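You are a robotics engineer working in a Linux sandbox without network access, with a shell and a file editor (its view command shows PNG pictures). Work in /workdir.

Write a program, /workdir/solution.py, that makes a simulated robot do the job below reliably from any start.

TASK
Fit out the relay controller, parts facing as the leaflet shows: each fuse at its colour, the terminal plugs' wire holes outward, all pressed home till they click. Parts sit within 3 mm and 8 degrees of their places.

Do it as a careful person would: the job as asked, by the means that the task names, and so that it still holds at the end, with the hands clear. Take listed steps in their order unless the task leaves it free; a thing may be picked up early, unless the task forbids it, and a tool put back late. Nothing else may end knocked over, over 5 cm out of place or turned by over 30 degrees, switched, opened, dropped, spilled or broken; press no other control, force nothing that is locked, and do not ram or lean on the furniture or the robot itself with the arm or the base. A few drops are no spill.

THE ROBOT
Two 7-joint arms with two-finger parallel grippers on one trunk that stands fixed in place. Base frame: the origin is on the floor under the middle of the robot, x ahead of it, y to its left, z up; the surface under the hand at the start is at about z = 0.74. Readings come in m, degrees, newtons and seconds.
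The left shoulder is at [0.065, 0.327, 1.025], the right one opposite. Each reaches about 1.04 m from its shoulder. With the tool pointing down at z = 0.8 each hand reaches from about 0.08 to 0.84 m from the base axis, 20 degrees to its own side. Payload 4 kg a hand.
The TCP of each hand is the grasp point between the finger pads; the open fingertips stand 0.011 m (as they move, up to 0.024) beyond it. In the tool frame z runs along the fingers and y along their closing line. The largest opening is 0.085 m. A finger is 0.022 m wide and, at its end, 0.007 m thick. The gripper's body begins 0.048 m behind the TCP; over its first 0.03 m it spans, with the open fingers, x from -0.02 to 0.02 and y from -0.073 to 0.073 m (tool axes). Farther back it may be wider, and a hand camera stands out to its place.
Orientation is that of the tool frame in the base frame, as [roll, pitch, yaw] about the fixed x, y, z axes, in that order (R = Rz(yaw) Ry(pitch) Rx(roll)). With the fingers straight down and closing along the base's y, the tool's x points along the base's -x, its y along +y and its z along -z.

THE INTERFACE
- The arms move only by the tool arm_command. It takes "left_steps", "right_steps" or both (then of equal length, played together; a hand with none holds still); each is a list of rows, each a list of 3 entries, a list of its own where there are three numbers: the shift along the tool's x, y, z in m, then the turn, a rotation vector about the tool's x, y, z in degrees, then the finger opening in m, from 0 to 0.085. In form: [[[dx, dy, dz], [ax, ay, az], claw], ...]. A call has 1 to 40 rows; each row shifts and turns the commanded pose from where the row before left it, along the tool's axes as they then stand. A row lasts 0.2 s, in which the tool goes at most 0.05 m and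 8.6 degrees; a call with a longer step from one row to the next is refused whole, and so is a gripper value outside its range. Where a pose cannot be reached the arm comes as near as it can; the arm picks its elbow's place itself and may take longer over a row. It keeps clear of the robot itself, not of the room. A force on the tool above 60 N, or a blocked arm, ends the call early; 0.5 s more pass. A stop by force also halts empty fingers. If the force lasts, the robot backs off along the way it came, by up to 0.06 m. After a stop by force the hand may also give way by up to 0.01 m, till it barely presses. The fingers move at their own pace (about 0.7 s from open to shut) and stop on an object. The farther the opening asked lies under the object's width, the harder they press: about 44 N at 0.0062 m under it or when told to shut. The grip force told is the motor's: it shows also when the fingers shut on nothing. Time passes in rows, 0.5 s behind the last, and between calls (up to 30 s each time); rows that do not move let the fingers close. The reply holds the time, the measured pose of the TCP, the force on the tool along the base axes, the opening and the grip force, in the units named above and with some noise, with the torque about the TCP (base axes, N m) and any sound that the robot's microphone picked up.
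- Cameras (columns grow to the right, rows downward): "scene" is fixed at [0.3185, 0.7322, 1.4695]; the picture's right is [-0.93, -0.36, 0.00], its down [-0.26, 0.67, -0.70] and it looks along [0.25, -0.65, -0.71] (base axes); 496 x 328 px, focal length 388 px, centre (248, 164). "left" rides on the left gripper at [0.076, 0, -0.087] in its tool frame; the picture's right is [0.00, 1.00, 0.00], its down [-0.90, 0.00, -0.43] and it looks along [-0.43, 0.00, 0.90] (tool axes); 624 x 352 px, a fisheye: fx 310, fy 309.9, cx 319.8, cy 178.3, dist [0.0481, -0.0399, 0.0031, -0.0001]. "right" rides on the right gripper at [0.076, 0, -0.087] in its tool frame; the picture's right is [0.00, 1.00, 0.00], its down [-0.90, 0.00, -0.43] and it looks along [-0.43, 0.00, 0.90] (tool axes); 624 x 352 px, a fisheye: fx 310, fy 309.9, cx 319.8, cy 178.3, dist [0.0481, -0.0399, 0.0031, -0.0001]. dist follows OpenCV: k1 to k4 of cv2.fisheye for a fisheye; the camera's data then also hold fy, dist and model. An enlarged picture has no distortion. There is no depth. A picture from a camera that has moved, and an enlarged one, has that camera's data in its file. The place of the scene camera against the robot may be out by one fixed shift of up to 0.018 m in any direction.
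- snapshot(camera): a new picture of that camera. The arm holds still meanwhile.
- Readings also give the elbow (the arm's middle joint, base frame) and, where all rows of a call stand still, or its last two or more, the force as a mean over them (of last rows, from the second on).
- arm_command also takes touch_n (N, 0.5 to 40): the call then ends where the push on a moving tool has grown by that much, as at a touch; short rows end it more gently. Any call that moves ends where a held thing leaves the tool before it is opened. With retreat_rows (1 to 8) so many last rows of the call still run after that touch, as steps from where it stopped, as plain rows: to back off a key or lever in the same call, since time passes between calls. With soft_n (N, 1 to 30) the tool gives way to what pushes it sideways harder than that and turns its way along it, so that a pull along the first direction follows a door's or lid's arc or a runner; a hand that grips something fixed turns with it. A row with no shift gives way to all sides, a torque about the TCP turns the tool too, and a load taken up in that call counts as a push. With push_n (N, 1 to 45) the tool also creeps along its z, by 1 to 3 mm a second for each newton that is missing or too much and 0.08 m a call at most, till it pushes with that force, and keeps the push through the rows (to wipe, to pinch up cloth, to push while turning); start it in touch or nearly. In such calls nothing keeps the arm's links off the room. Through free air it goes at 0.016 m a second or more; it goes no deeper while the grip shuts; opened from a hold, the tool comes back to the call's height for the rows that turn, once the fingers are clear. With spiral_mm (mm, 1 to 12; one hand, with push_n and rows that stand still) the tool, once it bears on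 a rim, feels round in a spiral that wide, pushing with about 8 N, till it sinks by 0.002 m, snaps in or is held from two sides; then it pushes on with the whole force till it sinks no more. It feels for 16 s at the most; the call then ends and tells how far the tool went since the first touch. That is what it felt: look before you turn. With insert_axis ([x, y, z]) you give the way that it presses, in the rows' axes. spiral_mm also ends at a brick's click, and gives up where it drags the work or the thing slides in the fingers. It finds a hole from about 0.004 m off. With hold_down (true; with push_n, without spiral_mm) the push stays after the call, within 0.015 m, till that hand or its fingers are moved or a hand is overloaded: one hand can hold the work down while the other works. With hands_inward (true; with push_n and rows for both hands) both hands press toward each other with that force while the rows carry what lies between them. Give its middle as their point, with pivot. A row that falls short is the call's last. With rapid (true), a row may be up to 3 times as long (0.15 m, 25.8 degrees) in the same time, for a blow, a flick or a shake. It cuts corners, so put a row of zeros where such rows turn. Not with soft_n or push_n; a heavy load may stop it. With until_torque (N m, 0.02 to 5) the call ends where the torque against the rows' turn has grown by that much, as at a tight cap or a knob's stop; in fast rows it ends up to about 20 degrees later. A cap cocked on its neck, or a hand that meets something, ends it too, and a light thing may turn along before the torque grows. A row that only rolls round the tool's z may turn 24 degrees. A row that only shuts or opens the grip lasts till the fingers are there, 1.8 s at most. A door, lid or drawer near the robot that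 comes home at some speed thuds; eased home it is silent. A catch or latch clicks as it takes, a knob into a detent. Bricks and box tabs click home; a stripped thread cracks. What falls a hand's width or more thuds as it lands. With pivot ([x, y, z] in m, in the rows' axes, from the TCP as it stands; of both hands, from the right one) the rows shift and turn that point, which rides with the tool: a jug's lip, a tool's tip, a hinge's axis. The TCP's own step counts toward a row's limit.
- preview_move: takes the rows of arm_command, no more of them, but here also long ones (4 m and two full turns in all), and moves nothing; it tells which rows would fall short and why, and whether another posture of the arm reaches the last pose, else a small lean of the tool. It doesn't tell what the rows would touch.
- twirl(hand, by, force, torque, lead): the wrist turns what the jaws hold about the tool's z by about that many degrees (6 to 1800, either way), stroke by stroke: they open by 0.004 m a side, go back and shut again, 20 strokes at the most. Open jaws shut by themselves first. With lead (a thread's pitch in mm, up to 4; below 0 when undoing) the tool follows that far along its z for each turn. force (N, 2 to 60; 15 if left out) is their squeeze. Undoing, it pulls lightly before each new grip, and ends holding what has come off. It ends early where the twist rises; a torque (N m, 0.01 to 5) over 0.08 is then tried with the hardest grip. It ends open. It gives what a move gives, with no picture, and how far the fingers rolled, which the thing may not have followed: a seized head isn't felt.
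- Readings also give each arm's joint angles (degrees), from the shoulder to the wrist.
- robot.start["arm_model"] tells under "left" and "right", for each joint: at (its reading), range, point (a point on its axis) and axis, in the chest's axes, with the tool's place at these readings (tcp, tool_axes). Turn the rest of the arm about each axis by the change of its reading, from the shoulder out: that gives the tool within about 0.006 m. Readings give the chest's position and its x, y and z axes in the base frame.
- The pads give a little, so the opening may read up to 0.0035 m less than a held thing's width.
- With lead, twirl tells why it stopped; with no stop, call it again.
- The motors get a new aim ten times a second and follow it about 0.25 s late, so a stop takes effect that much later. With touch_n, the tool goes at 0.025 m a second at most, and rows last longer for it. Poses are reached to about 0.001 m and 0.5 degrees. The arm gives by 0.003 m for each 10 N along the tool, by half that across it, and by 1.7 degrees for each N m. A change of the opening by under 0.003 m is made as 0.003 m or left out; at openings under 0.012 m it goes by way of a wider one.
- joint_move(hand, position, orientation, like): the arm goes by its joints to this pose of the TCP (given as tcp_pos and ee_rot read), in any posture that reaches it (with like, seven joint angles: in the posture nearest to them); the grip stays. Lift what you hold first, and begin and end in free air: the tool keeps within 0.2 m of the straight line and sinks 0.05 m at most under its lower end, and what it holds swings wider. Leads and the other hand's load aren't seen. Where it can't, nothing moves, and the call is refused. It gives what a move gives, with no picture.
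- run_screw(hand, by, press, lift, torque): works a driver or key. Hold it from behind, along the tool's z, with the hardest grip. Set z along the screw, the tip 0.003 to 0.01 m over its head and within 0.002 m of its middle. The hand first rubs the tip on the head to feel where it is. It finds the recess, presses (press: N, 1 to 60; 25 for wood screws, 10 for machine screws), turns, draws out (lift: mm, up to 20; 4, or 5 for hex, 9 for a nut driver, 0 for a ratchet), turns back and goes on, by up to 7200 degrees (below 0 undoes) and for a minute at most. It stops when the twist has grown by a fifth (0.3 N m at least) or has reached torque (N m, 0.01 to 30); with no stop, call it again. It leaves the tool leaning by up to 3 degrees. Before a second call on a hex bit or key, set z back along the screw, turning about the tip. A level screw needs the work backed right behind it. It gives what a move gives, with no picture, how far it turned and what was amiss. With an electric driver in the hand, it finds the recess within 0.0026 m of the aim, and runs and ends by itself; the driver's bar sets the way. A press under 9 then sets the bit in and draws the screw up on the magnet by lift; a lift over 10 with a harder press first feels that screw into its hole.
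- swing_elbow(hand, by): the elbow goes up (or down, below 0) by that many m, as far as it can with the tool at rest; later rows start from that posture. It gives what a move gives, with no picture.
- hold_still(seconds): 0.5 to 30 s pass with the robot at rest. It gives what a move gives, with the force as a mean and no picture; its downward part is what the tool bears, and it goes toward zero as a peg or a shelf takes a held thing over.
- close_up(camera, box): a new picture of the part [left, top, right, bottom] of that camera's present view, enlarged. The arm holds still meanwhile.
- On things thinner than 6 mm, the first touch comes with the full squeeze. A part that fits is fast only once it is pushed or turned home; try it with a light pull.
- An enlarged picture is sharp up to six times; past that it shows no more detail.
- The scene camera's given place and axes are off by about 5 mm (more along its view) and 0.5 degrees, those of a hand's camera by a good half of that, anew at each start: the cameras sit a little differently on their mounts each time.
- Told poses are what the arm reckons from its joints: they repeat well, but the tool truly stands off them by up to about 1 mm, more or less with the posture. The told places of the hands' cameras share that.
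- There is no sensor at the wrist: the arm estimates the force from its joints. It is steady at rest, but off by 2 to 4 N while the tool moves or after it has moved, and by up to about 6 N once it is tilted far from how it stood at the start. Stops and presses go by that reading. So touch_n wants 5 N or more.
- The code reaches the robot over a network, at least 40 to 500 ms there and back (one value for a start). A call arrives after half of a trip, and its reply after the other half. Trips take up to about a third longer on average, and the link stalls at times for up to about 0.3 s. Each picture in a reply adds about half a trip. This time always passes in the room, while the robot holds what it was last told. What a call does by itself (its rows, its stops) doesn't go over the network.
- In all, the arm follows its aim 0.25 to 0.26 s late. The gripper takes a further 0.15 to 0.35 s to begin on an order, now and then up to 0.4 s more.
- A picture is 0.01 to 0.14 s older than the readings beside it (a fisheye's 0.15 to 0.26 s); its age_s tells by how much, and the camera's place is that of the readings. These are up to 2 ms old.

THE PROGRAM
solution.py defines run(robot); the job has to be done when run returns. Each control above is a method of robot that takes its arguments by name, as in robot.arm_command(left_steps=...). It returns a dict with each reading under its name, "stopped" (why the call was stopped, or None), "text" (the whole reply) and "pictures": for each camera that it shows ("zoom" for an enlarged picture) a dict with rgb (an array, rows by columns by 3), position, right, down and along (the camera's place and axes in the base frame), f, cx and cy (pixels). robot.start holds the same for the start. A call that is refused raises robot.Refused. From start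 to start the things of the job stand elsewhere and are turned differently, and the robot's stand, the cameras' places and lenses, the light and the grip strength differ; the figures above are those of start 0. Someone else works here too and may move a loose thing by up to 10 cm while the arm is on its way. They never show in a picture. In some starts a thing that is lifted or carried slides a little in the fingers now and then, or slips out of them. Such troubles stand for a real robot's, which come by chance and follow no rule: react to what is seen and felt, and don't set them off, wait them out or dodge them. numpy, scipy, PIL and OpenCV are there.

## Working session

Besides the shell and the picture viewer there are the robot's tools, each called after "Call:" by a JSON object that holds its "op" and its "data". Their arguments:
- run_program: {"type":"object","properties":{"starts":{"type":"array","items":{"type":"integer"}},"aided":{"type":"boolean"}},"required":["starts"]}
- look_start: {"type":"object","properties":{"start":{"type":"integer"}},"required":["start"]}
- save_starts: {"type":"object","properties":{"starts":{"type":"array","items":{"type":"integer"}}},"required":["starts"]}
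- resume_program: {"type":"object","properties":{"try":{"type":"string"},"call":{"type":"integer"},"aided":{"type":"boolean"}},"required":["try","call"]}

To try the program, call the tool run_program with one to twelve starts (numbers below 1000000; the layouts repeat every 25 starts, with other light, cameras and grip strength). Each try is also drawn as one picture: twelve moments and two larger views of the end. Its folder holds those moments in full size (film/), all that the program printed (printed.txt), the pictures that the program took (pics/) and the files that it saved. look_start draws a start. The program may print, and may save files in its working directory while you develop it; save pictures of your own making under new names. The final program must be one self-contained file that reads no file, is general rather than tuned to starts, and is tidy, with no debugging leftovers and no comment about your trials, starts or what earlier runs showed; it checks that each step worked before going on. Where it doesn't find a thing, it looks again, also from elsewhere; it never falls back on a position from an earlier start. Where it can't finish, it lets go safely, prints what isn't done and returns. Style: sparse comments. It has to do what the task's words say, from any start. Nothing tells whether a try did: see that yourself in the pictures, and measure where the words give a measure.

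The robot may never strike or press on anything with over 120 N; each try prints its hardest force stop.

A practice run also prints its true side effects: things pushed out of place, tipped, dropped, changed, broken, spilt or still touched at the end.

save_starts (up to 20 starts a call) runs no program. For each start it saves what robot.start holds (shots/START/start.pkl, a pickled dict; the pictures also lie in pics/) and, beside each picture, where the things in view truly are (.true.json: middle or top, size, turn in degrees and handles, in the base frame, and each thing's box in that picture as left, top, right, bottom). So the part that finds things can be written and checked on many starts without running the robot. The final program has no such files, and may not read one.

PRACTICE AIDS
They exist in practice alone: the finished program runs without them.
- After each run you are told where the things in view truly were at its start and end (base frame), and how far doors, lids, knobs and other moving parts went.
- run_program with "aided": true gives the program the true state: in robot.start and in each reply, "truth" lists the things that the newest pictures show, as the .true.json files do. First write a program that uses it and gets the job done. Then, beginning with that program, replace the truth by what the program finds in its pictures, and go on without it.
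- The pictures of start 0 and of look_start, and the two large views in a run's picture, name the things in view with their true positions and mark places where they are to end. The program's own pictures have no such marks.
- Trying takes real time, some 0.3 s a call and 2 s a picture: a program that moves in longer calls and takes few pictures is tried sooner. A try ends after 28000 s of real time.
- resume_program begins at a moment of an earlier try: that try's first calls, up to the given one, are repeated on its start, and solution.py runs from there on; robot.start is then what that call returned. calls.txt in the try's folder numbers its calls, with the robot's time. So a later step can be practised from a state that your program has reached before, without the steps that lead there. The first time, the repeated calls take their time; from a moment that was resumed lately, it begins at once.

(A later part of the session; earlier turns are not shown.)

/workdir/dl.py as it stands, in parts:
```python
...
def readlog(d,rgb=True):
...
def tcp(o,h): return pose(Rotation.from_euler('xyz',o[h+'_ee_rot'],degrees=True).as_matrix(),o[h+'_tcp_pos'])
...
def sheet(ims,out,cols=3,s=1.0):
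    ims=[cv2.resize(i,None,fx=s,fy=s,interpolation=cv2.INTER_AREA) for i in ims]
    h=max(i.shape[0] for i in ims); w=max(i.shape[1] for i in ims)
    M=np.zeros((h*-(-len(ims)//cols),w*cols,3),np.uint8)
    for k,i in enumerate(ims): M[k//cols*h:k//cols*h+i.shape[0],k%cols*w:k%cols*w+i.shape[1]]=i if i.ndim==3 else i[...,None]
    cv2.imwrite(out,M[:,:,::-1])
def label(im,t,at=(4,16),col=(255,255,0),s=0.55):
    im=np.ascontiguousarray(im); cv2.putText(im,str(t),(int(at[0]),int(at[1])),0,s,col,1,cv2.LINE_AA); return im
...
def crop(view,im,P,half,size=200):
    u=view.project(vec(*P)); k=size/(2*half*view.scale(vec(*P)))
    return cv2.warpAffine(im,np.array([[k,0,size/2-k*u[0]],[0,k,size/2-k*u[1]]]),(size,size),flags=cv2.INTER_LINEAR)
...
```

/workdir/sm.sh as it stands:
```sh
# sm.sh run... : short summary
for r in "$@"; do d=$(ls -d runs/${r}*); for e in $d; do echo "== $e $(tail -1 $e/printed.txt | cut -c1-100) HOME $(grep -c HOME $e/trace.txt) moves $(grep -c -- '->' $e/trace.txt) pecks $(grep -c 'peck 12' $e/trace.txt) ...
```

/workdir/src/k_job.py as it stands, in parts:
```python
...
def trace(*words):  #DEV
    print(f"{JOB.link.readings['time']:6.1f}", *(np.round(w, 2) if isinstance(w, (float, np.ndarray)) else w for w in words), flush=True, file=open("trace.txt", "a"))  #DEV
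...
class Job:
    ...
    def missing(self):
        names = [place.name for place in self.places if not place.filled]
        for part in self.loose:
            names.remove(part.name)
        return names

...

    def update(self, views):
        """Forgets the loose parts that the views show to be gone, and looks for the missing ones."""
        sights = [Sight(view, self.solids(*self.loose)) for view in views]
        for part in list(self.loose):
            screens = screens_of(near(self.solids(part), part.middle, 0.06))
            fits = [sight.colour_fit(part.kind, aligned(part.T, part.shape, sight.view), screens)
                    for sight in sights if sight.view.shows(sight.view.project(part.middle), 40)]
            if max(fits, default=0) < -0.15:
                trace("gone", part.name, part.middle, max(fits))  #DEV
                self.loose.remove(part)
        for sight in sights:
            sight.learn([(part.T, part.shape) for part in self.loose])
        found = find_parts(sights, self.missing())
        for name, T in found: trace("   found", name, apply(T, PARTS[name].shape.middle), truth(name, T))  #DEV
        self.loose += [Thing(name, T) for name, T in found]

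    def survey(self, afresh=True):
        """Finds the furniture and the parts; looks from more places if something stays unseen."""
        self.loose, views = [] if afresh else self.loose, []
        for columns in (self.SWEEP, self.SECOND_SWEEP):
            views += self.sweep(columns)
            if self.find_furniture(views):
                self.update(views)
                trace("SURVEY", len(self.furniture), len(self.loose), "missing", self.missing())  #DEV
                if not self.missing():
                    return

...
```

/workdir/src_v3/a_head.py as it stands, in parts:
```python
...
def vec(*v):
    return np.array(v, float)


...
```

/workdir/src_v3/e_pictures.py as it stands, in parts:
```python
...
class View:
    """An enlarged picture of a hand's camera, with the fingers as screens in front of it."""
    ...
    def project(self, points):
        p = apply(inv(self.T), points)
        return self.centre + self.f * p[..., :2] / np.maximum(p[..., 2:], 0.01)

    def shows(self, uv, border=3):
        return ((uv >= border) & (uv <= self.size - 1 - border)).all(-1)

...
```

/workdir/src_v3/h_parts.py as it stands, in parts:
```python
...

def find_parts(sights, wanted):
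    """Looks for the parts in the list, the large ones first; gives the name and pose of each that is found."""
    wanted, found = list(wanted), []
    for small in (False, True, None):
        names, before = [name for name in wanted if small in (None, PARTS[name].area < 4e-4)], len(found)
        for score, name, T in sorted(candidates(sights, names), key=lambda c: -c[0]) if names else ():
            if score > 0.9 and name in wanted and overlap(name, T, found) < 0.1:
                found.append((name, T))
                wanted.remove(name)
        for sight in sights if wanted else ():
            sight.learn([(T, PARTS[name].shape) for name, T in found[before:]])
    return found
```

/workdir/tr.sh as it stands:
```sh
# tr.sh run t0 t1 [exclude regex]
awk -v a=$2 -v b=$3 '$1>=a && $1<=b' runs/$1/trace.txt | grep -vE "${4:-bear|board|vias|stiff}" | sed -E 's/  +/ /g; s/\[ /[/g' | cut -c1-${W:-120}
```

View /workdir/v/a.png

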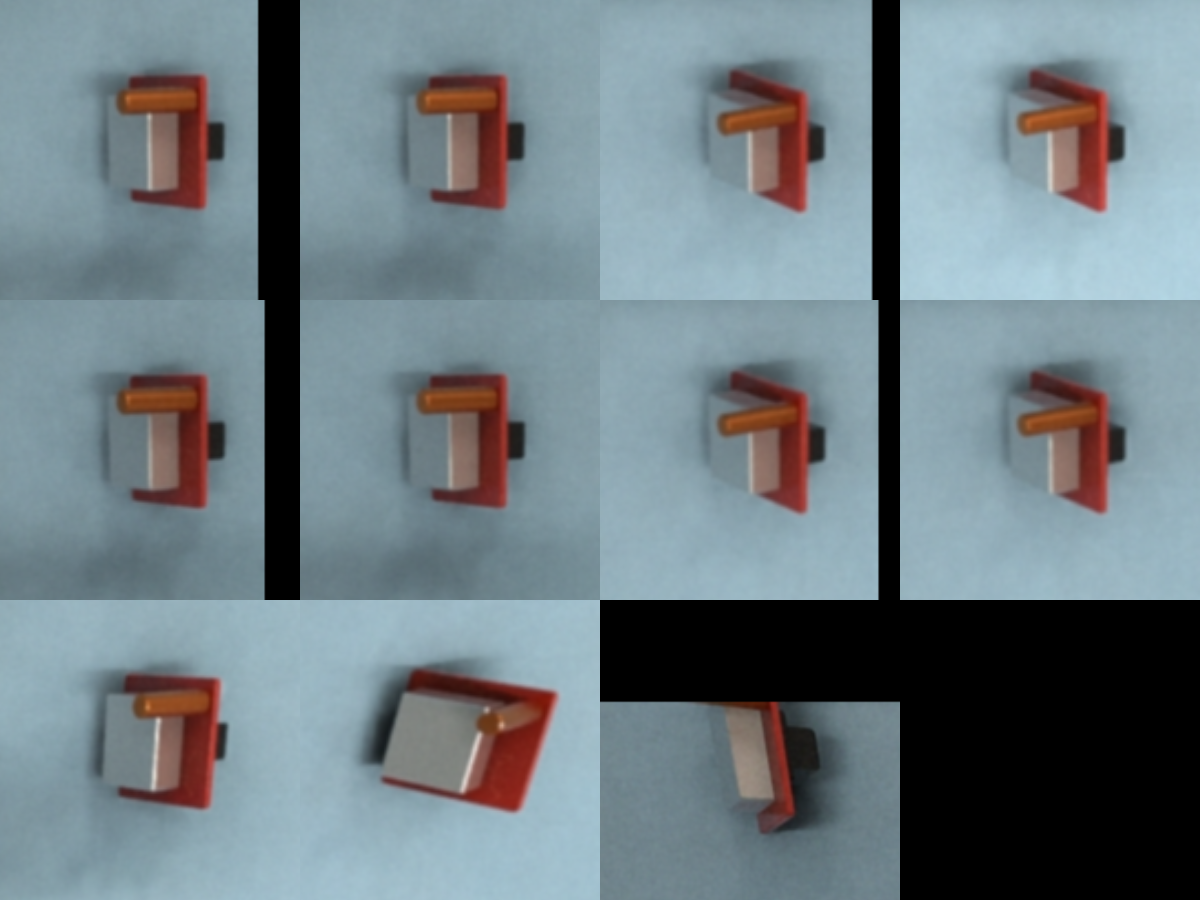

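```bash
cd /workdir && python3 - <<'EOF'
p='src/h_parts.py'; s=open(p).read()
s=s.replace('def find_parts(sights, wanted):','def find_parts(sights, wanted, least):')
s=s.replace('if score > 0.9 and name in wanted and overlap','if score > (least if small is None else 0.9) and name in wanted and overlap')
open(p,'w').write(s)
p='src/k_job.py'; s=open(p).read()
s=s.replace('def update(self, views):','def update(self, views, least=0.9):')
s=s.replace('find_parts(sights, self.missing())','find_parts(sights, self.missing(), least)')
s=s.replace('for columns in (self.SWEEP, self.SECOND_SWEEP):','for columns, least in ((self.SWEEP, 0.9), (self.SECOND_SWEEP, 0.76)):')
s=s.replace('''                self.update(views)
                trace("SURVEY"''','''                self.update(views, least)
                trace("SURVEY"''')
open(p,'w').write(s)
EOF
bash mk.sh
```

```text
2261 solution.py
```

Call:
{"op": "run_program", "data": {"starts": [182,165,153,154,156,171,173,162]}}

```text
start 182: the program ran to its end; ended at 1505 s after 739 calls; force stops 0; side effects: none; picture: runs/047_start182/film.png
truly, at the start (base frame, m): red fuse middle [0.489, 0.03, 0.742], turned -15.0 degrees; blue fuse middle [0.671, 0.199, 0.742], turned -115.0 degrees; yellow fuse middle [0.645, 0.032, 0.743], turned -120.0 degrees; green fuse middle [0.63, 0.179, 0.754], turned -90.0 degrees; green terminal plug middle [0.49, 0.242, 0.746], turned 171.0 degrees; green terminal plug middle [0.379, 0.052, 0.746], turned 81.0 degrees; green terminal plug middle [0.431, 0.068, 0.746], turned -164.0 degrees; green terminal plug middle [0.713, 0.031, 0.746], turned 2.0 degrees; blue display module middle [0.605, -0.259, 0.752], turned 2.0 degrees; purple control module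 middle [0.479, -0.326, 0.749], turned -14.0 degrees; red radio module middle [0.707, -0.378, 0.754], turned -113.0 degrees; white knob middle [0.52, -0.43, 0.748], turned 118.0 degrees; orange relay middle [0.723, 0.265, 0.765], turned -92.0 degrees; orange relay middle [0.721, 0.217, 0.765], turned -92.0 degrees; orange relay middle [0.72, 0.169, 0.765], turned -92.0 degrees; orange relay middle [0.728, -0.041, 0.75], turned 111.0 degrees
truly, at the end (base frame, m): red fuse middle [0.6, -0.022, 0.764], turned 90.0 degrees; blue fuse middle [0.6, -0.063, 0.764], turned 90.0 degrees; yellow fuse middle [0.6, -0.104, 0.764], turned 90.0 degrees; green fuse middle [0.6, -0.145, 0.764], turned -90.0 degrees; green terminal plug middle [0.556, -0.104, 0.766], turned -90.0 degrees; green terminal plug middle [0.556, -0.022, 0.766], turned -90.0 degrees; green terminal plug middle [0.556, -0.063, 0.766], turned -90.0 degrees; green terminal plug middle [0.556, -0.145, 0.766], turned -90.0 degrees; blue display module middle [0.656, -0.206, 0.764], turned -91.0 degrees; purple control module middle [0.608, -0.206, 0.764], turned -90.0 degrees; red radio module middle [0.559, -0.188, 0.77], turned -90.0 degrees; white knob middle [0.56, -0.228, 0.77], turned 169.0 degrees; orange relay middle [0.648, -0.104, 0.775], turned -90.0 degrees; orange relay middle [0.648, -0.063, 0.775], turned -90.0 degrees; orange relay middle [0.648, -0.022, 0.775], turned -90.0 degrees; orange relay middle [0.648, -0.145, 0.775], turned 90.0 degrees
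All parts are fitted.

start 165: the program ran to its end; ended at 1746 s after 809 calls; force stops 0; side effects: none; picture: runs/047_start165/film.png
truly, at the start (base frame, m): red fuse middle [0.433, 0.115, 0.742], turned -56.0 degrees; blue fuse middle [0.51, 0.403, 0.742], turned -25.0 degrees; yellow fuse middle [0.599, 0.083, 0.742], turned 108.0 degrees; green fuse middle [0.621, 0.233, 0.742], turned -120.0 degrees; green terminal plug middle [0.537, 0.345, 0.746], turned 149.0 degrees; green terminal plug middle [0.505, 0.229, 0.756], turned -90.0 degrees; green terminal plug middle [0.415, 0.19, 0.746], turned 141.0 degrees; green terminal plug middle [0.42, -0.023, 0.746], turned 77.0 degrees; blue display module middle [0.694, -0.215, 0.749], turned -51.0 degrees; purple control module middle [0.357, -0.367, 0.749], turned -70.0 degrees; red radio module middle [0.336, -0.109, 0.754], turned -147.0 degrees; white knob middle [0.681, -0.046, 0.748], turned -160.0 degrees; orange relay middle [0.647, 0.376, 0.75], turned 41.0 degrees; orange relay middle [0.665, 0.229, 0.765], turned -90.0 degrees; orange relay middle [0.722, 0.175, 0.75], turned 103.0 degrees; orange relay middle [0.702, 0.02, 0.75], turned 5.0 degrees
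truly, at the end (base frame, m): red fuse middle [0.55, 0.028, 0.764], turned -90.0 degrees; blue fuse middle [0.55, -0.013, 0.764], turned 90.0 degrees; yellow fuse middle [0.55, -0.054, 0.764], turned -90.0 degrees; green fuse middle [0.55, -0.095, 0.764], turned 90.0 degrees; green terminal plug middle [0.506, -0.095, 0.766], turned -90.0 degrees; green terminal plug middle [0.506, 0.028, 0.766], turned -90.0 degrees; green terminal plug middle [0.506, -0.013, 0.766], turned -90.0 degrees; green terminal plug middle [0.506, -0.054, 0.766], turned -90.0 degrees; blue display module middle [0.606, -0.156, 0.764], turned -90.0 degrees; purple control module middle [0.558, -0.156, 0.764], turned -90.0 degrees; red radio module middle [0.51, -0.138, 0.769], turned -90.0 degrees; white knob middle [0.51, -0.178, 0.77], turned -137.0 degrees; orange relay middle [0.598, -0.013, 0.775], turned -90.0 degrees; orange relay middle [0.598, 0.028, 0.775], turned -90.0 degrees; orange relay middle [0.598, -0.095, 0.775], turned 90.0 degrees; orange relay middle [0.598, -0.054, 0.775], turned -90.0 degrees
All parts are fitted.

start 153: the program ran to its end; ended at 1999 s after 1101 calls; force stops 0; side effects: none; picture: runs/047_start153/film.png
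truly, at the start (base frame, m): red fuse middle [0.58, 0.231, 0.754], turned -90.0 degrees; blue fuse middle [0.739, 0.298, 0.742], turned -110.0 degrees; yellow fuse middle [0.625, 0.16, 0.742], turned -65.0 degrees; green fuse middle [0.555, 0.168, 0.742], turned -165.0 degrees; green terminal plug middle [0.437, 0.276, 0.746], turned -138.0 degrees; green terminal plug middle [0.505, 0.279, 0.756], turned -90.0 degrees; green terminal plug middle [0.539, 0.226, 0.746], turned -68.0 degrees; green terminal plug middle [0.418, 0.087, 0.746], turned 103.0 degrees; blue display module middle [0.527, -0.246, 0.749], turned -65.0 degrees; purple control module middle [0.655, -0.448, 0.749], turned -90.0 degrees; red radio module middle [0.715, -0.11, 0.754], turned -138.0 degrees; white knob middle [0.731, -0.018, 0.748], turned -156.0 degrees; orange relay middle [0.624, 0.327, 0.75], turned 77.0 degrees; orange relay middle [0.793, 0.257, 0.75], turned -67.0 degrees; orange relay middle [0.709, 0.112, 0.75], turned -106.0 degrees; orange relay middle [0.794, 0.175, 0.75], turned 40.0 degrees
truly, at the end (base frame, m): red fuse middle [0.55, 0.078, 0.764], turned -90.0 degrees; blue fuse middle [0.55, 0.037, 0.764], turned 90.0 degrees; yellow fuse middle [0.55, -0.004, 0.764], turned 90.0 degrees; green fuse middle [0.55, -0.045, 0.764], turned 90.0 degrees; green terminal plug middle [0.506, -0.004, 0.766], turned -90.0 degrees; green terminal plug middle [0.506, 0.078, 0.766], turned -90.0 degrees; green terminal plug middle [0.538, -0.048, 0.764], turned -91.0 degrees; green terminal plug middle [0.506, 0.037, 0.766], turned -90.0 degrees; blue display module middle [0.606, -0.106, 0.764], turned -90.0 degrees; purple control module middle [0.558, -0.106,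 0.764], turned -90.0 degrees; red radio module middle [0.51, -0.088, 0.769], turned -90.0 degrees; white knob middle [0.51, -0.128, 0.77], turned -85.0 degrees; orange relay middle [0.598, 0.078, 0.775], turned 90.0 degrees; orange relay middle [0.598, -0.045, 0.775], turned 90.0 degrees; orange relay middle [0.598, 0.037, 0.775], turned -90.0 degrees; orange relay middle [0.598, -0.004, 0.775], turned -90.0 degrees
Not fitted: plug

start 154: the program ran to its end; ended at 1267 s after 673 calls; force stops 0; side effects: none; picture: runs/047_start154/film.png
truly, at the start (base frame, m): red fuse middle [0.63, 0.231, 0.754], turned -90.0 degrees; blue fuse middle [0.5, 0.409, 0.742], turned 75.0 degrees; yellow fuse middle [0.728, -0.001, 0.742], turned -105.0 degrees; green fuse middle [0.657, 0.214, 0.742], turned 67.0 degrees; green terminal plug middle [0.382, 0.224, 0.746], turned 102.0 degrees; green terminal plug middle [0.555, 0.279, 0.756], turned -90.0 degrees; green terminal plug middle [0.481, 0.183, 0.746], turned -106.0 degrees; green terminal plug middle [0.555, 0.183, 0.756], turned -90.0 degrees; blue display module middle [0.492, 0.01, 0.749], turned 121.0 degrees; purple control module middle [0.541, -0.392, 0.749], turned -23.0 degrees; red radio module middle [0.744, -0.207, 0.754], turned -49.0 degrees; white knob middle [0.812, -0.293, 0.748], turned -140.0 degrees; orange relay middle [0.678, 0.318, 0.75], turned 99.0 degrees; orange relay middle [0.734, 0.255, 0.765], turned -89.0 degrees; orange relay middle [0.735, 0.207, 0.765], turned -89.0 degrees; orange relay middle [0.673, 0.153, 0.75], turned -48.0 degrees
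truly, at the end (base frame, m): red fuse middle [0.6, 0.078, 0.764], turned -90.0 degrees; blue fuse middle [0.6, 0.037, 0.764], turned 90.0 degrees; yellow fuse middle [0.6, -0.004, 0.764], turned 90.0 degrees; green fuse middle [0.6, -0.045, 0.764], turned 90.0 degrees; green terminal plug middle [0.556, -0.004, 0.766], turned -90.0 degrees; green terminal plug middle [0.556, 0.078, 0.766], turned -90.0 degrees; green terminal plug middle [0.556, -0.045, 0.766], turned -90.0 degrees; green terminal plug middle [0.555, 0.037, 0.766], turned -90.0 degrees; blue display module middle [0.656, -0.106, 0.764], turned -90.0 degrees; purple control module middle [0.608, -0.106, 0.764], turned -90.0 degrees; red radio module middle [0.56, -0.088, 0.769], turned -90.0 degrees; white knob middle [0.56, -0.128, 0.77], turned -98.0 degrees; orange relay middle [0.648, -0.045, 0.775], turned 90.0 degrees; orange relay middle [0.648, 0.037, 0.775], turned -90.0 degrees; orange relay middle [0.648, 0.078, 0.775], turned -90.0 degrees; orange relay middle [0.648, -0.005, 0.775], turned -90.0 degrees
All parts are fitted.

start 156: the program ran to its end; ended at 1725 s after 850 calls; force stops 0; side effects: none; picture: runs/047_start156/film.png
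truly, at the start (base frame, m): red fuse middle [0.68, 0.081, 0.754], turned -90.0 degrees; blue fuse middle [0.643, 0.15, 0.742], turned 164.0 degrees; yellow fuse middle [0.566, 0.048, 0.742], turned -179.0 degrees; green fuse middle [0.717, 0.15, 0.742], turned -40.0 degrees; green terminal plug middle [0.589, 0.267, 0.746], turned 123.0 degrees; green terminal plug middle [0.513, 0.171, 0.746], turned -112.0 degrees; green terminal plug middle [0.575, 0.098, 0.746], turned 91.0 degrees; green terminal plug middle [0.439, -0.044, 0.746], turned 108.0 degrees; blue display module middle [0.567, -0.125, 0.749], turned 68.0 degrees; purple control module middle [0.762, -0.3, 0.749], turned -143.0 degrees; red radio module middle [0.53, -0.481, 0.754], turned -113.0 degrees; white knob middle [0.779, -0.52, 0.748], turned 64.0 degrees; orange relay middle [0.754, 0.268, 0.75], turned -35.0 degrees; orange relay middle [0.857, 0.113, 0.75], turned -51.0 degrees; orange relay middle [0.765, 0.081, 0.765], turned -90.0 degrees; orange relay middle [0.726, 0.056, 0.75], turned 84.0 degrees
truly, at the end (base frame, m): red fuse middle [0.65, -0.072, 0.764], turned -90.0 degrees; blue fuse middle [0.65, -0.113, 0.764], turned 90.0 degrees; yellow fuse middle [0.65, -0.154, 0.764], turned 90.0 degrees; green fuse middle [0.65, -0.195, 0.764], turned 90.0 degrees; green terminal plug middle [0.606, -0.195, 0.766], turned -90.0 degrees; green terminal plug middle [0.606, -0.113, 0.766], turned -90.0 degrees; green terminal plug middle [0.606, -0.154, 0.766], turned -89.0 degrees; green terminal plug middle [0.606, -0.072, 0.766], turned -91.0 degrees; blue display module middle [0.706, -0.256, 0.764], turned -90.0 degrees; purple control module middle [0.658, -0.256, 0.764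], turned -90.0 degrees; red radio module middle [0.61, -0.238, 0.769], turned -90.0 degrees; white knob middle [0.61, -0.278, 0.77], turned -165.0 degrees; orange relay middle [0.698, -0.154, 0.775], turned -90.0 degrees; orange relay middle [0.698, -0.195, 0.775], turned -90.0 degrees; orange relay middle [0.698, -0.072, 0.775], turned -90.0 degrees; orange relay middle [0.698, -0.114, 0.775], turned 90.0 degrees
All parts are fitted.

start 171: the program ran to its end; ended at 1519 s after 786 calls; force stops 0; side effects: none; picture: runs/047_start171/film.png
truly, at the start (base frame, m): red fuse middle [0.597, 0.156, 0.742], turned 1.0 degrees; blue fuse middle [0.725, 0.33, 0.742], turned -23.0 degrees; yellow fuse middle [0.726, 0.034, 0.742], turned 5.0 degrees; green fuse middle [0.63, 0.179, 0.754], turned -90.0 degrees; green terminal plug middle [0.462, 0.129, 0.746], turned 104.0 degrees; green terminal plug middle [0.437, 0.084, 0.746], turned 30.0 degrees; green terminal plug middle [0.402, 0.033, 0.746], turned 28.0 degrees; green terminal plug middle [0.475, -0.083, 0.746], turned 179.0 degrees; blue display module middle [0.771, -0.475, 0.749], turned -144.0 degrees; purple control module middle [0.473, -0.357, 0.749], turned -121.0 degrees; red radio module middle [0.692, -0.407, 0.753], turned -66.0 degrees; white knob middle [0.764, -0.392, 0.748], turned 143.0 degrees; orange relay middle [0.883, 0.142, 0.75], turned -143.0 degrees; orange relay middle [0.761, 0.212, 0.75], turned -93.0 degrees; orange relay middle [0.813, 0.152, 0.75], turned 110.0 degrees; orange relay middle [0.779, -0.008, 0.75], turned 135.0 degrees
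truly, at the end (base frame, m): red fuse middle [0.6, -0.022, 0.764], turned 90.0 degrees; blue fuse middle [0.6, -0.063, 0.764], turned 90.0 degrees; yellow fuse middle [0.6, -0.104, 0.764], turned 90.0 degrees; green fuse middle [0.6, -0.145, 0.764], turned -90.0 degrees; green terminal plug middle [0.556, -0.104, 0.766], turned -90.0 degrees; green terminal plug middle [0.556, -0.063, 0.766], turned -90.0 degrees; green terminal plug middle [0.556, -0.022, 0.766], turned -90.0 degrees; green terminal plug middle [0.556, -0.145, 0.766], turned -90.0 degrees; blue display module middle [0.656, -0.206, 0.764], turned -90.0 degrees; purple control module middle [0.608, -0.206, 0.764], turned -90.0 degrees; red radio module middle [0.56, -0.188, 0.769], turned -90.0 degrees; white knob middle [0.56, -0.228, 0.77], turned 150.0 degrees; orange relay middle [0.648, -0.145, 0.775], turned -90.0 degrees; orange relay middle [0.648, -0.023, 0.775], turned -90.0 degrees; orange relay middle [0.648, -0.104, 0.775], turned 90.0 degrees; orange relay middle [0.648, -0.063, 0.775], turned 90.0 degrees
All parts are fitted.

start 173: the program ran to its end; ended at 2277 s after 1129 calls; force stops 0; side effects: none; picture: runs/047_start173/film.png
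truly, at the start (base frame, m): red fuse middle [0.672, 0.223, 0.742], turned -97.0 degrees; blue fuse middle [0.521, 0.434, 0.742], turned -113.0 degrees; yellow fuse middle [0.607, 0.15, 0.742], turned -126.0 degrees; green fuse middle [0.605, 0.249, 0.742], turned -10.0 degrees; green terminal plug middle [0.457, 0.355, 0.746], turned 150.0 degrees; green terminal plug middle [0.49, 0.291, 0.746], turned -90.0 degrees; green terminal plug middle [0.401, 0.24, 0.746], turned -113.0 degrees; green terminal plug middle [0.474, 0.049, 0.746], turned -99.0 degrees; blue display module middle [0.481, -0.282, 0.749], turned -177.0 degrees; purple control module middle [0.751, -0.447, 0.749], turned -52.0 degrees; red radio module middle [0.47, -0.372, 0.754], turned 57.0 degrees; white knob middle [0.463, -0.016, 0.748], turned 4.0 degrees; orange relay middle [0.686, 0.388, 0.75], turned 80.0 degrees; orange relay middle [0.835, 0.175, 0.75], turned -48.0 degrees; orange relay middle [0.714, 0.213, 0.765], turned -91.0 degrees; orange relay middle [0.713, 0.165, 0.765], turned -91.0 degrees
truly, at the end (base frame, m): red fuse middle [0.6, 0.078, 0.764], turned 90.0 degrees; blue fuse middle [0.6, 0.037, 0.764], turned 90.0 degrees; yellow fuse middle [0.6, -0.004, 0.764], turned 90.0 degrees; green fuse middle [0.54, -0.113, 0.762], turned 104.0 degrees; green terminal plug middle [0.556, 0.037, 0.766], turned -90.0 degrees; green terminal plug middle [0.556, -0.045, 0.766], turned -90.0 degrees; green terminal plug middle [0.556, 0.078, 0.766], turned -90.0 degrees; green terminal plug middle [0.556, -0.004, 0.766], turned -89.0 degrees; blue display module middle [0.656, -0.106, 0.764], turned -90.0 degrees; purple control module middle [0.608, -0.106, 0.764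], turned -90.0 degrees; red radio module middle [0.56, -0.088, 0.769], turned -90.0 degrees; white knob middle [0.56, -0.128, 0.77], turned 59.0 degrees; orange relay middle [0.648, -0.004, 0.775], turned 90.0 degrees; orange relay middle [0.648, -0.045, 0.775], turned 90.0 degrees; orange relay middle [0.648, 0.037, 0.775], turned -90.0 degrees; orange relay middle [0.648, 0.078, 0.775], turned -90.0 degrees
Not fitted: green fuse

start 162: the program ran to its end; ended at 1633 s after 742 calls; force stops 0; side effects: none; picture: runs/047_start162/film.png
truly, at the start (base frame, m): red fuse middle [0.63, 0.181, 0.754], turned -90.0 degrees; blue fuse middle [0.783, 0.215, 0.742], turned -67.0 degrees; yellow fuse middle [0.658, 0.1, 0.742], turned -49.0 degrees; green fuse middle [0.63, 0.229, 0.754], turned -90.0 degrees; green terminal plug middle [0.51, 0.144, 0.756], turned -105.0 degrees; green terminal plug middle [0.532, 0.262, 0.746], turned 27.0 degrees; green terminal plug middle [0.57, 0.131, 0.746], turned 109.0 degrees; green terminal plug middle [0.57, 0.073, 0.749], turned -98.0 degrees; blue display module middle [0.612, -0.541, 0.749], turned -42.0 degrees; purple control module middle [0.542, -0.27, 0.749], turned 102.0 degrees; red radio module middle [0.701, -0.357, 0.754], turned 5.0 degrees; white knob middle [0.431, -0.35, 0.748], turned 50.0 degrees; orange relay middle [0.579, 0.325, 0.75], turned -80.0 degrees; orange relay middle [0.822, 0.151, 0.75], turned 140.0 degrees; orange relay middle [0.715, 0.181, 0.765], turned -90.0 degrees; orange relay middle [0.699, 0.085, 0.751], turned 77.0 degrees
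truly, at the end (base frame, m): red fuse middle [0.6, 0.028, 0.764], turned -90.0 degrees; blue fuse middle [0.6, -0.013, 0.764], turned 90.0 degrees; yellow fuse middle [0.6, -0.054, 0.764], turned 90.0 degrees; green fuse middle [0.6, -0.095, 0.764], turned -90.0 degrees; green terminal plug middle [0.556, 0.028, 0.766], turned -90.0 degrees; green terminal plug middle [0.556, -0.013, 0.766], turned -90.0 degrees; green terminal plug middle [0.556, -0.054, 0.766], turned -89.0 degrees; green terminal plug middle [0.556, -0.095, 0.766], turned -90.0 degrees; blue display module middle [0.656, -0.156, 0.764], turned -90.0 degrees; purple control module middle [0.608, -0.156, 0.764], turned -90.0 degrees; red radio module middle [0.56, -0.138, 0.769], turned -90.0 degrees; white knob middle [0.56, -0.178, 0.77], turned 90.0 degrees; orange relay middle [0.648, -0.013, 0.775], turned 90.0 degrees; orange relay middle [0.648, -0.094, 0.775], turned 90.0 degrees; orange relay middle [0.648, 0.028, 0.775], turned -90.0 degrees; orange relay middle [0.648, -0.054, 0.775], turned 90.0 degrees
All parts are fitted.
```

```bash
cd /workdir; bash sm.sh 047 | grep -v "REFUSED\|started\|-> shove"
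```

```text
== runs/047_start153 Not fitted: plug HOME 15 moves 30 pecks 22 end 1985.6 
 135.3 TROUBLE Slipped the part left the fingers
 160.8  other plan (0.006603242355177897, 179.57554000462807)
 355.0  shoved [ -0.28 -29.71  -0.11] [  0. -30.   0.] [ 0.6 -0.9 -0.5]
 403.9 TROUBLE Slipped the part left the fingers
 838.8 TROUBLE Trouble the fingers did not close on the plug
 856.6 TROUBLE Trouble the plug is not where it was
 944.8 SURVEY 6 8 missing ['plug']
1025.4 SURVEY 6 8 missing ['plug']
1122.0 TROUBLE Slipped the part left the fingers
1708.0 TROUBLE Slipped the part left the fingers
1914.4 SURVEY 6 0 missing ['plug']
1985.6 SURVEY 6 0 missing ['plug']
== runs/047_start154 All parts are fitted. HOME 16 moves 20 pecks 16 end 1258.3 
== runs/047_start156 All parts are fitted. HOME 16 moves 27 pecks 19 end 1718.2 
 188.1  shoved [ -6.17 -23.35   0.08] [ -6.21 -23.18   0.  ] [-0.1  0.5 -0.1]
 361.2 TROUBLE Slipped the part left the fingers
== runs/047_start162 All parts are fitted. HOME 16 moves 24 pecks 17 end 1623.5 
 293.2 TROUBLE Trouble the fingers did not close on the yellow fuse
 300.6 gone yellow fuse [0.66 0.1  0.74] -0.75142765
1375.2 TROUBLE Trouble the fingers did not close on the relay
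1410.3  other plan (0.030243098613693058, 58.08706674154376)
== runs/047_start165 All parts are fitted. HOME 16 moves 27 pecks 17 end 1737.3 
 271.6  other plan (0.010615432267591788, 72.20993958601228)
 284.1  other plan (0.012304404240906428, 57.253922819609215)
 351.7  shoved [-41.26  11.1    0.07] [-40.57  10.87   0.  ] [ 0.9 -2.5 -1.6]
 392.8  shoved [-23.01   6.21  -0.12] [-23.18   6.21   0.  ] [-0.1 -1.2 -0.7]
 436.2  shoved [-17.52   5.02  -0.02] [-17.39   4.66   0.  ] [ 0.8 -1.1  0.4]
 511.5 SURVEY 6 14 missing []
== runs/047_start171 All parts are fitted. HOME 16 moves 26 pecks 17 end 1512.5 
 135.5  shoved [-9.07 34.68  0.27] [-9.32 34.77  0.  ] [ 0.8 -0.1 -2.1]
 700.4 TROUBLE Slipped the part left the fingers
 791.2 TROUBLE Slipped the part left the fingers
== runs/047_start173 Not fitted: green fuse HOME 15 moves 34 pecks 15 end 2259.4 
 410.2  shoved [ -1.28 120.7    0.37] [ -0. 120.   0.] [-0.7  1.  -1.2]
 513.9 TROUBLE Slipped the part left the fingers
 539.3  other plan (0.03928337017692656, 0.0006478696360431144)
 568.3  shoved [ 0.33 23.69  0.09] [ 0. 24.  0.] [-0.2 -0.3 -1.5]
 642.4 SURVEY 6 13 missing []
 657.3  other plan (0.03715261783048349, 0.0005870760162044277)
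 700.8  shoved [ -0.47 101.47  -0.59] [  0. 102.   0.] [ 1.9 -1.1  1.8]
 724.9 TROUBLE Trouble the hand did not get there
 724.9 TROUBLE Trouble out of reach
 724.9 TROUBLE Trouble out of reach
 796.8 SURVEY 6 13 missing []
 840.2  shoved [-0.31 17.99 -0.49] [ 0. 18.  0.] [1.1 0.3 0.3]
 946.5 TROUBLE Slipped the part left the fingers
1049.0 SURVEY 6 12 missing ['green fuse']
1143.9 SURVEY 6 12 missing ['green fuse']
1427.2 TROUBLE Trouble the fingers did not close on the plug
1459.4 gone plug [0.49 0.29 0.75] -0.94434917
2171.6 SURVEY 6 0 missing ['green fuse']
2259.4 SURVEY 6 0 missing ['green fuse']
== runs/047_start182 All parts are fitted. HOME 16 moves 23 pecks 17 end 1497.4 
 345.8  other plan (0.016237595148006108, 46.35264772482497)
```

```bash
cd /workdir && W=135 bash tr.sh 047_start153 700 950 'vias|  found|stripes|board match' | head -50; echo;  W=135 bash tr.sh 047_start173 430 1050 'bear|vias|  found|locate|board' | head -60
```

```text
 711.1 locate 1.57 1.69 0.71 
 714.3 locate 1.45 0.63 0.69 
 721.9 gripped 20.7 of 21.1 [-0.94 0.11 0.04] [-1.1 -1. -1.1] 33.8
 731.7 (stiff fit 0.94 0.15 0.0 )
 731.7 held 1.0 [-0.11 0.03 0.29] -3.36 
 731.7 board 0.5 [0.31 -0.29 0.1 ] 752.56 -90.36
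 735.1 (stiff fit 1.19 0.13 0.03 )
 735.1 held 1.21 [0.6 0.01 -0.66] 0.03 
 735.1 board 0.51 [-0.03 0.57 -0.02] 752.54 -90.36
 739.8 bear 5 [0. 0.6 -0.7] [0.6 -0.2 3.7]
 740.9 bear 12 [-0.2 0.8 -1.2] [0.3 0.5 8.9]
 740.9 peck 12 [0.08 -0.41 -1.89] 1.2
 742.0 bear 16 [-0.5 0.8 -2.6] [0.8 0.4 12.3]
 742.0 peck 16 [0.38 -0.4 -3.29] 2.6
 743.2 heard snap
 743.2 bear 20 [-0.1 1.5 -6.7] [2.9 -1.1 10.9]
 744.1 PUSHED 1 6.7
 748.1 shown -0.0005941802 0.24 0.92 
 748.1 HOME plug
 755.5 plug -> seat right [0.54 0.22 0.75] tilt 90 lean 60>30 w 21 cost 11.5 
 765.0 locate 1.28 1.4 0.89 
 768.3 locate 1.36 0.25 0.48 
 775.7 gripped 20.7 of 21.1 [-0.23 0.05 0.4 ] [-2.5 -1.9 2.5] 33.8
 787.5 (stiff fit 0.6 0.17 0.0 )
 787.5 held 1.23 [1.11 -0.07 2.88] 0.01 
 787.5 board 0.57 [0.31 1.46 0.03] 752.55 -90.22
 790.9 (stiff fit 1.2 0.08 0.01 )
 790.9 held 1.35 [-1.16 -0.01 1.66] 4.14 
 790.9 board 0.55 [-0.04 0.02 0.04] 752.59 -90.22
 796.0 bear 5 [-0.4 -0.4 0. ] [1.4 2.4 6.9]
 797.2 bear 12 [-0.4 -0.5 0. ] [2.1 3.5 12.7]
 797.2 peck 12 [0.25 0.24 -0.5 ] 0.0
 801.5 bear 5 [0. -0.1 -0.3] [2.9 2.6 5.2]
 802.6 bear 12 [0. -0.1 -0.6] [4.5 3.1 11. ]
 802.6 peck 12 [-1.35 0.74 -4.3 ] 0.6
 803.8 bear 16 [0.2 -0.2 -1. ] [5.9 3.7 14.3]
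 803.8 peck 16 [-1.55 0.83 -4.7 ] 1.0
 805.0 bear 20 [0.6 -0.2 -1.4] [5.9 3.5 18.5]
 805.0 peck 20 [-1.95 0.83 -5.1 ] 1.4
 805.9 bear 20 [0.6 -0.2 -1.5] [6.2 3.5 18.3]
 807.1 bear 25 [0.8 -0.3 -1.9] [8. 5.3 22.3]
 808.2 bear 30 [1.7 -0.3 -8. ] [13.2 7.5 16.1]
 809.8 bear 36 [1.8 -0.3 -8.8] [12.5 6. 29.6]
 811.4 PUSHED 0 7.9
 812.6 (stiff fit 0.6 0.4 0.02 )
 812.6 held 0.8 [1.32 0.09 2.11] 7.3 
 812.6 started -5.69 7.56
 817.7 plug press right lean 0 w 21 cost 2.2
 830.6 shown -0.17350279 0.26 0.88 
 837.5 gripped 0.0 of 21.1 [0.33 -0.03 -0.56] [0.4 0. 1.2] 27.0

 447.6 gripped 18.5 of 19.1 [-0.05 -0.4 -0.55] [-1.6 1. -1.1] 30.4
 461.6 held 1.35 [0.32 -0.21 0.35] -0.01 
 467.2 down [0.29 0.34 -0.45]
 472.2 green fuse -> seat left [0.34 0.04 0.74] tilt 87 lean 67>20 w 19 cost 6.2 
 500.9 gripped 18.9 of 19.1 [-0.53 -0.11 -0.02] [0.7 0.6 1.4] 31.0
 510.8 (stiff fit 0.88 0.13 0.01 )
 510.8 held 0.92 [-0.54 -0.17 0.77] 0.01 
 513.9 TROUBLE Slipped the part left the fingers
 522.0 search []
 522.0 green fuse -> shove left [0. -36. 0.] -4.05
 539.3 other plan (0.03928337017692656, 0.0006478696360431144)
 539.3 green fuse -> shove left [0. 18. 0.] 2.06
 568.3 shoved [0.33 23.69 0.09] [0. 24. 0.] [-0.2 -0.3 -1.5]
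 642.4 SURVEY 6 13 missing []
 642.4 green fuse -> shove right [0. -54. 0.] -4.42
 657.3 other plan (0.03715261783048349, 0.0005870760162044277)
 657.3 green fuse -> shove right [0. 102. 0.] -4.44
 700.8 shoved [-0.47 101.47 -0.59] [0. 102. 0.] [1.9 -1.1 1.8]
 707.7 green fuse -> table 87 right [0.62 0.09 0.76] tilt 88 lean 8>7 w 19 cost 14.8 
 724.9 TROUBLE Trouble the hand did not get there
 724.9 search []
 724.9 green fuse -> table 87 right [0.62 0.09 0.76] tilt 87 lean 3>3 w 19 cost 14.0 
 724.9 TROUBLE Trouble out of reach
 724.9 search []
 724.9 green fuse -> table 87 right [0.62 0.09 0.76] tilt 87 lean 3>3 w 19 cost 14.0 
 724.9 TROUBLE Trouble out of reach
 724.9 search []
 796.8 SURVEY 6 13 missing []
 796.8 green fuse -> shove right [0. 18. 0.] -4.6
 840.2 shoved [-0.31 17.99 -0.49] [0. 18. 0.] [1.1 0.3 0.3]
 857.0 green fuse -> table 87 left [0.62 0.11 0.76] tilt 88 lean 2>3 w 19 cost 10.9 shallow 
 890.0 gripped 19.2 of 19.1 [-0.15 -0.03 -2.01] [-1.6 -0.4 -0.3] 30.9
 898.9 (stiff fit 1.05 0.55 0.03 )
 898.9 held 1.16 [-1.49 -0.22 0.7 ] 0.02 
 904.8 down [-0.18 0.2 -0.53]
 916.8 green fuse -> seat right [0.4 -0.08 0.74] tilt 87 lean 67>20 w 19 cost 6.6 
 935.0 gripped 18.9 of 19.1 [0.05 0.46 -0.38] [1.1 -0.1 2.6] 30.5
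 946.5 heard thud
 946.5 TROUBLE Slipped the part left the fingers
 952.4 search ['green fuse']
 956.7 search ['green fuse']
 960.7 search ['green fuse']
 964.6 search ['green fuse']
1049.0 SURVEY 6 12 missing ['green fuse']
```

```bash
cd /workdir && cat > t51.py <<'EOF'
# t51.py run x y z t0 t1 : crops of all close-ups showing that point
exec(open('/workdir/dl.py').read())
run=sys.argv[1]; c=vec(*map(float,sys.argv[2:5])); t0,t1=map(float,sys.argv[5:7]); ims=[]
for name,kw,o in readlog('runs/'+run,False):
    if not isinstance(o,dict): continue
    if 'left_tcp_pos' in o: last=o
    if name=='close_up' and t0<last['time']<t1:
        h=kw['camera']; p=o['pictures']['zoom']; p['rgb']=cv2.imread(p['file'])[:,:,::-1].copy(); v=View(p,np.zeros(3),np.ones(3),tcp(last,h),last[h+'_gripper_width'])
        if v.shows(v.project(c),10): ims.append(label(crop(v,v.rgb,c,0.04,300),f"{run[-3:]} {last['time']}"))
sheet(ims[:int(sys.argv[7])],sys.argv[8],4)
EOF
python3 t51.py 047_start153 0.538 -0.048 0.764 780 1030 8 v/c.png; python3 t51.py 047_start173 0.54 -0.113 0.762 946 2300 8 v/d.png; python3 -c "
import cv2,numpy as np
a,b=cv2.imread('v/c.png'),cv2.imread('v/d.png'); cv2.imwrite('v/a.png',np.vstack([a,b]))"
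```

```text
(no output)
```

View /workdir/v/a.png

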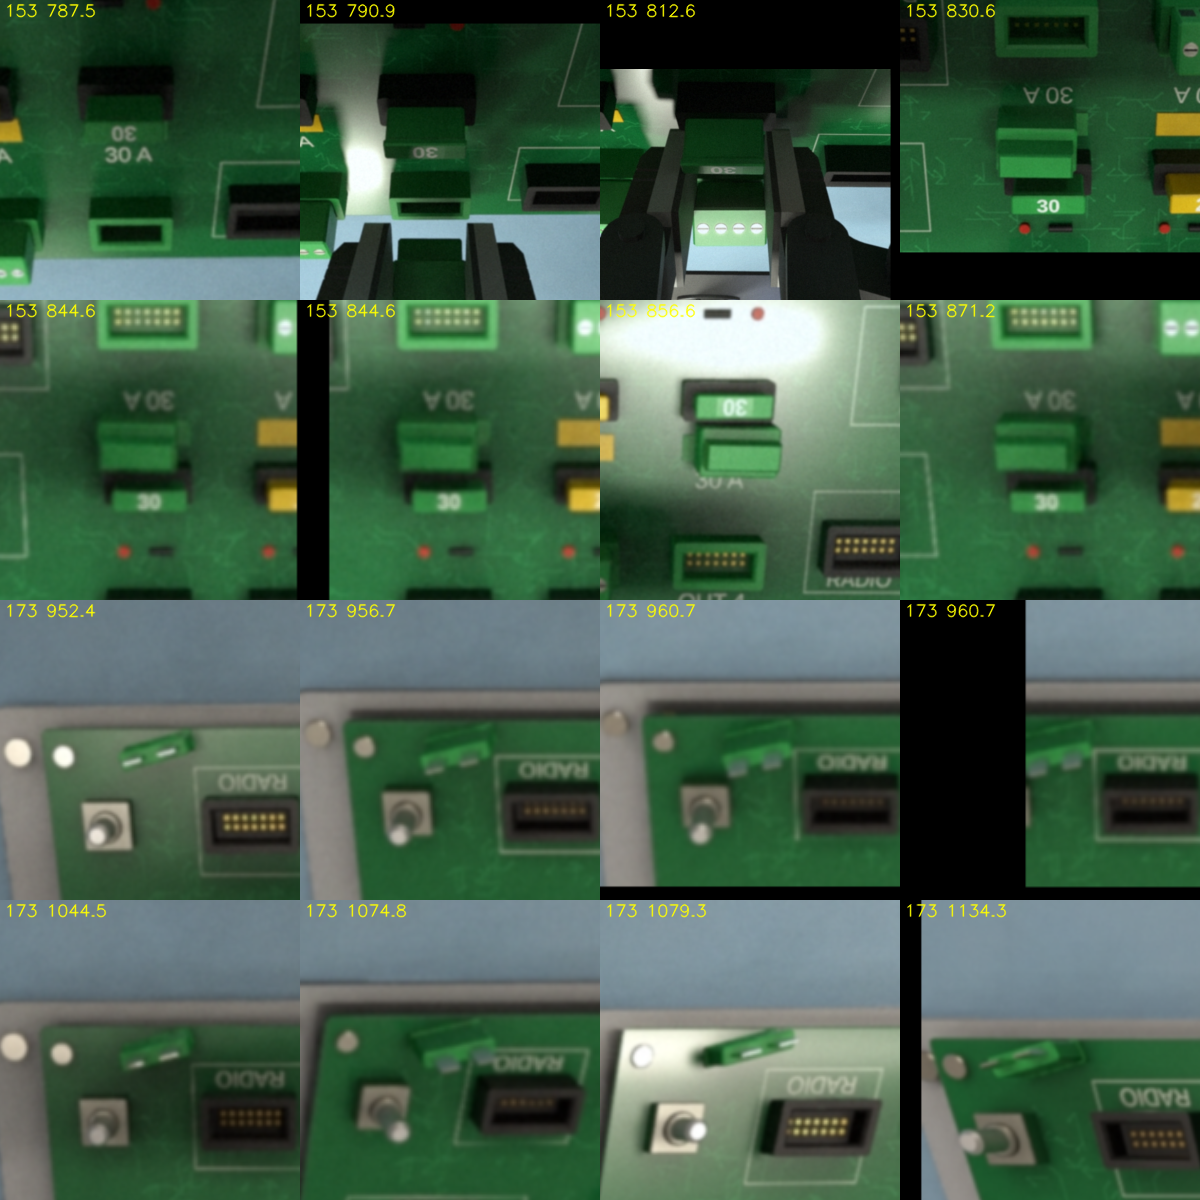

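```bash
cd /workdir && cat > t52.py <<'EOF'
exec(open('/workdir/dl.py').read())
ims=[]
for run,c,ts in (('047_start153',vec(0.538,-0.048,0.764),(830.6,844.6,856.6)),('047_start173',vec(0.54,-0.113,0.762),(952.4,956.7,1074.8,1079.3,1134.3))):
    done=set()
    for name,kw,o in readlog('runs/'+run,False):
        if not isinstance(o,dict): continue
        if 'left_tcp_pos' in o: last=o
        if name=='close_up' and last['time'] in ts and last['time'] not in done:
            h=kw['camera']; p=o['pictures']['zoom']; p['rgb']=cv2.imread(p['file'])[:,:,::-1].copy(); v=View(p,np.zeros(3),np.ones(3),tcp(last,h),last[h+'_gripper_width'])
            if not v.shows(v.project(c),10): continue
            done.add(last['time']); im=crop(v,v.rgb,c,0.06,300); lin=(im/255.)**2.2
            E=lin[...,1]-(lin[...,0]+lin[...,2])/2; L=np.log(np.maximum(E,0.003)); 
            u=np.clip((L+6)*40,0,255).astype(np.uint8); ok=(im[...,1]>1.12*im[...,2])&(im[...,1]>1.12*im[...,0])
            sm=u[::5,::5].astype(float); sm[~ok[::5,::5]]=np.nan
            med=ndimage.generic_filter(sm,lambda a:np.nanmedian(a) if np.isfinite(a).any() else 0,21,mode='nearest'); med=cv2.resize(med,(300,300))
            r=(u-med)/40
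            vis=np.dstack([np.clip(128+r*127,0,255),np.clip(128-np.abs(r)*100,0,255),np.clip(128-r*127,0,255)]).astype(np.uint8); vis[~ok]=0
            ims+=[im,vis]
sheet(ims,'v/a.png',4)
EOF
python3 t52.py
```

```text
(no output)
```

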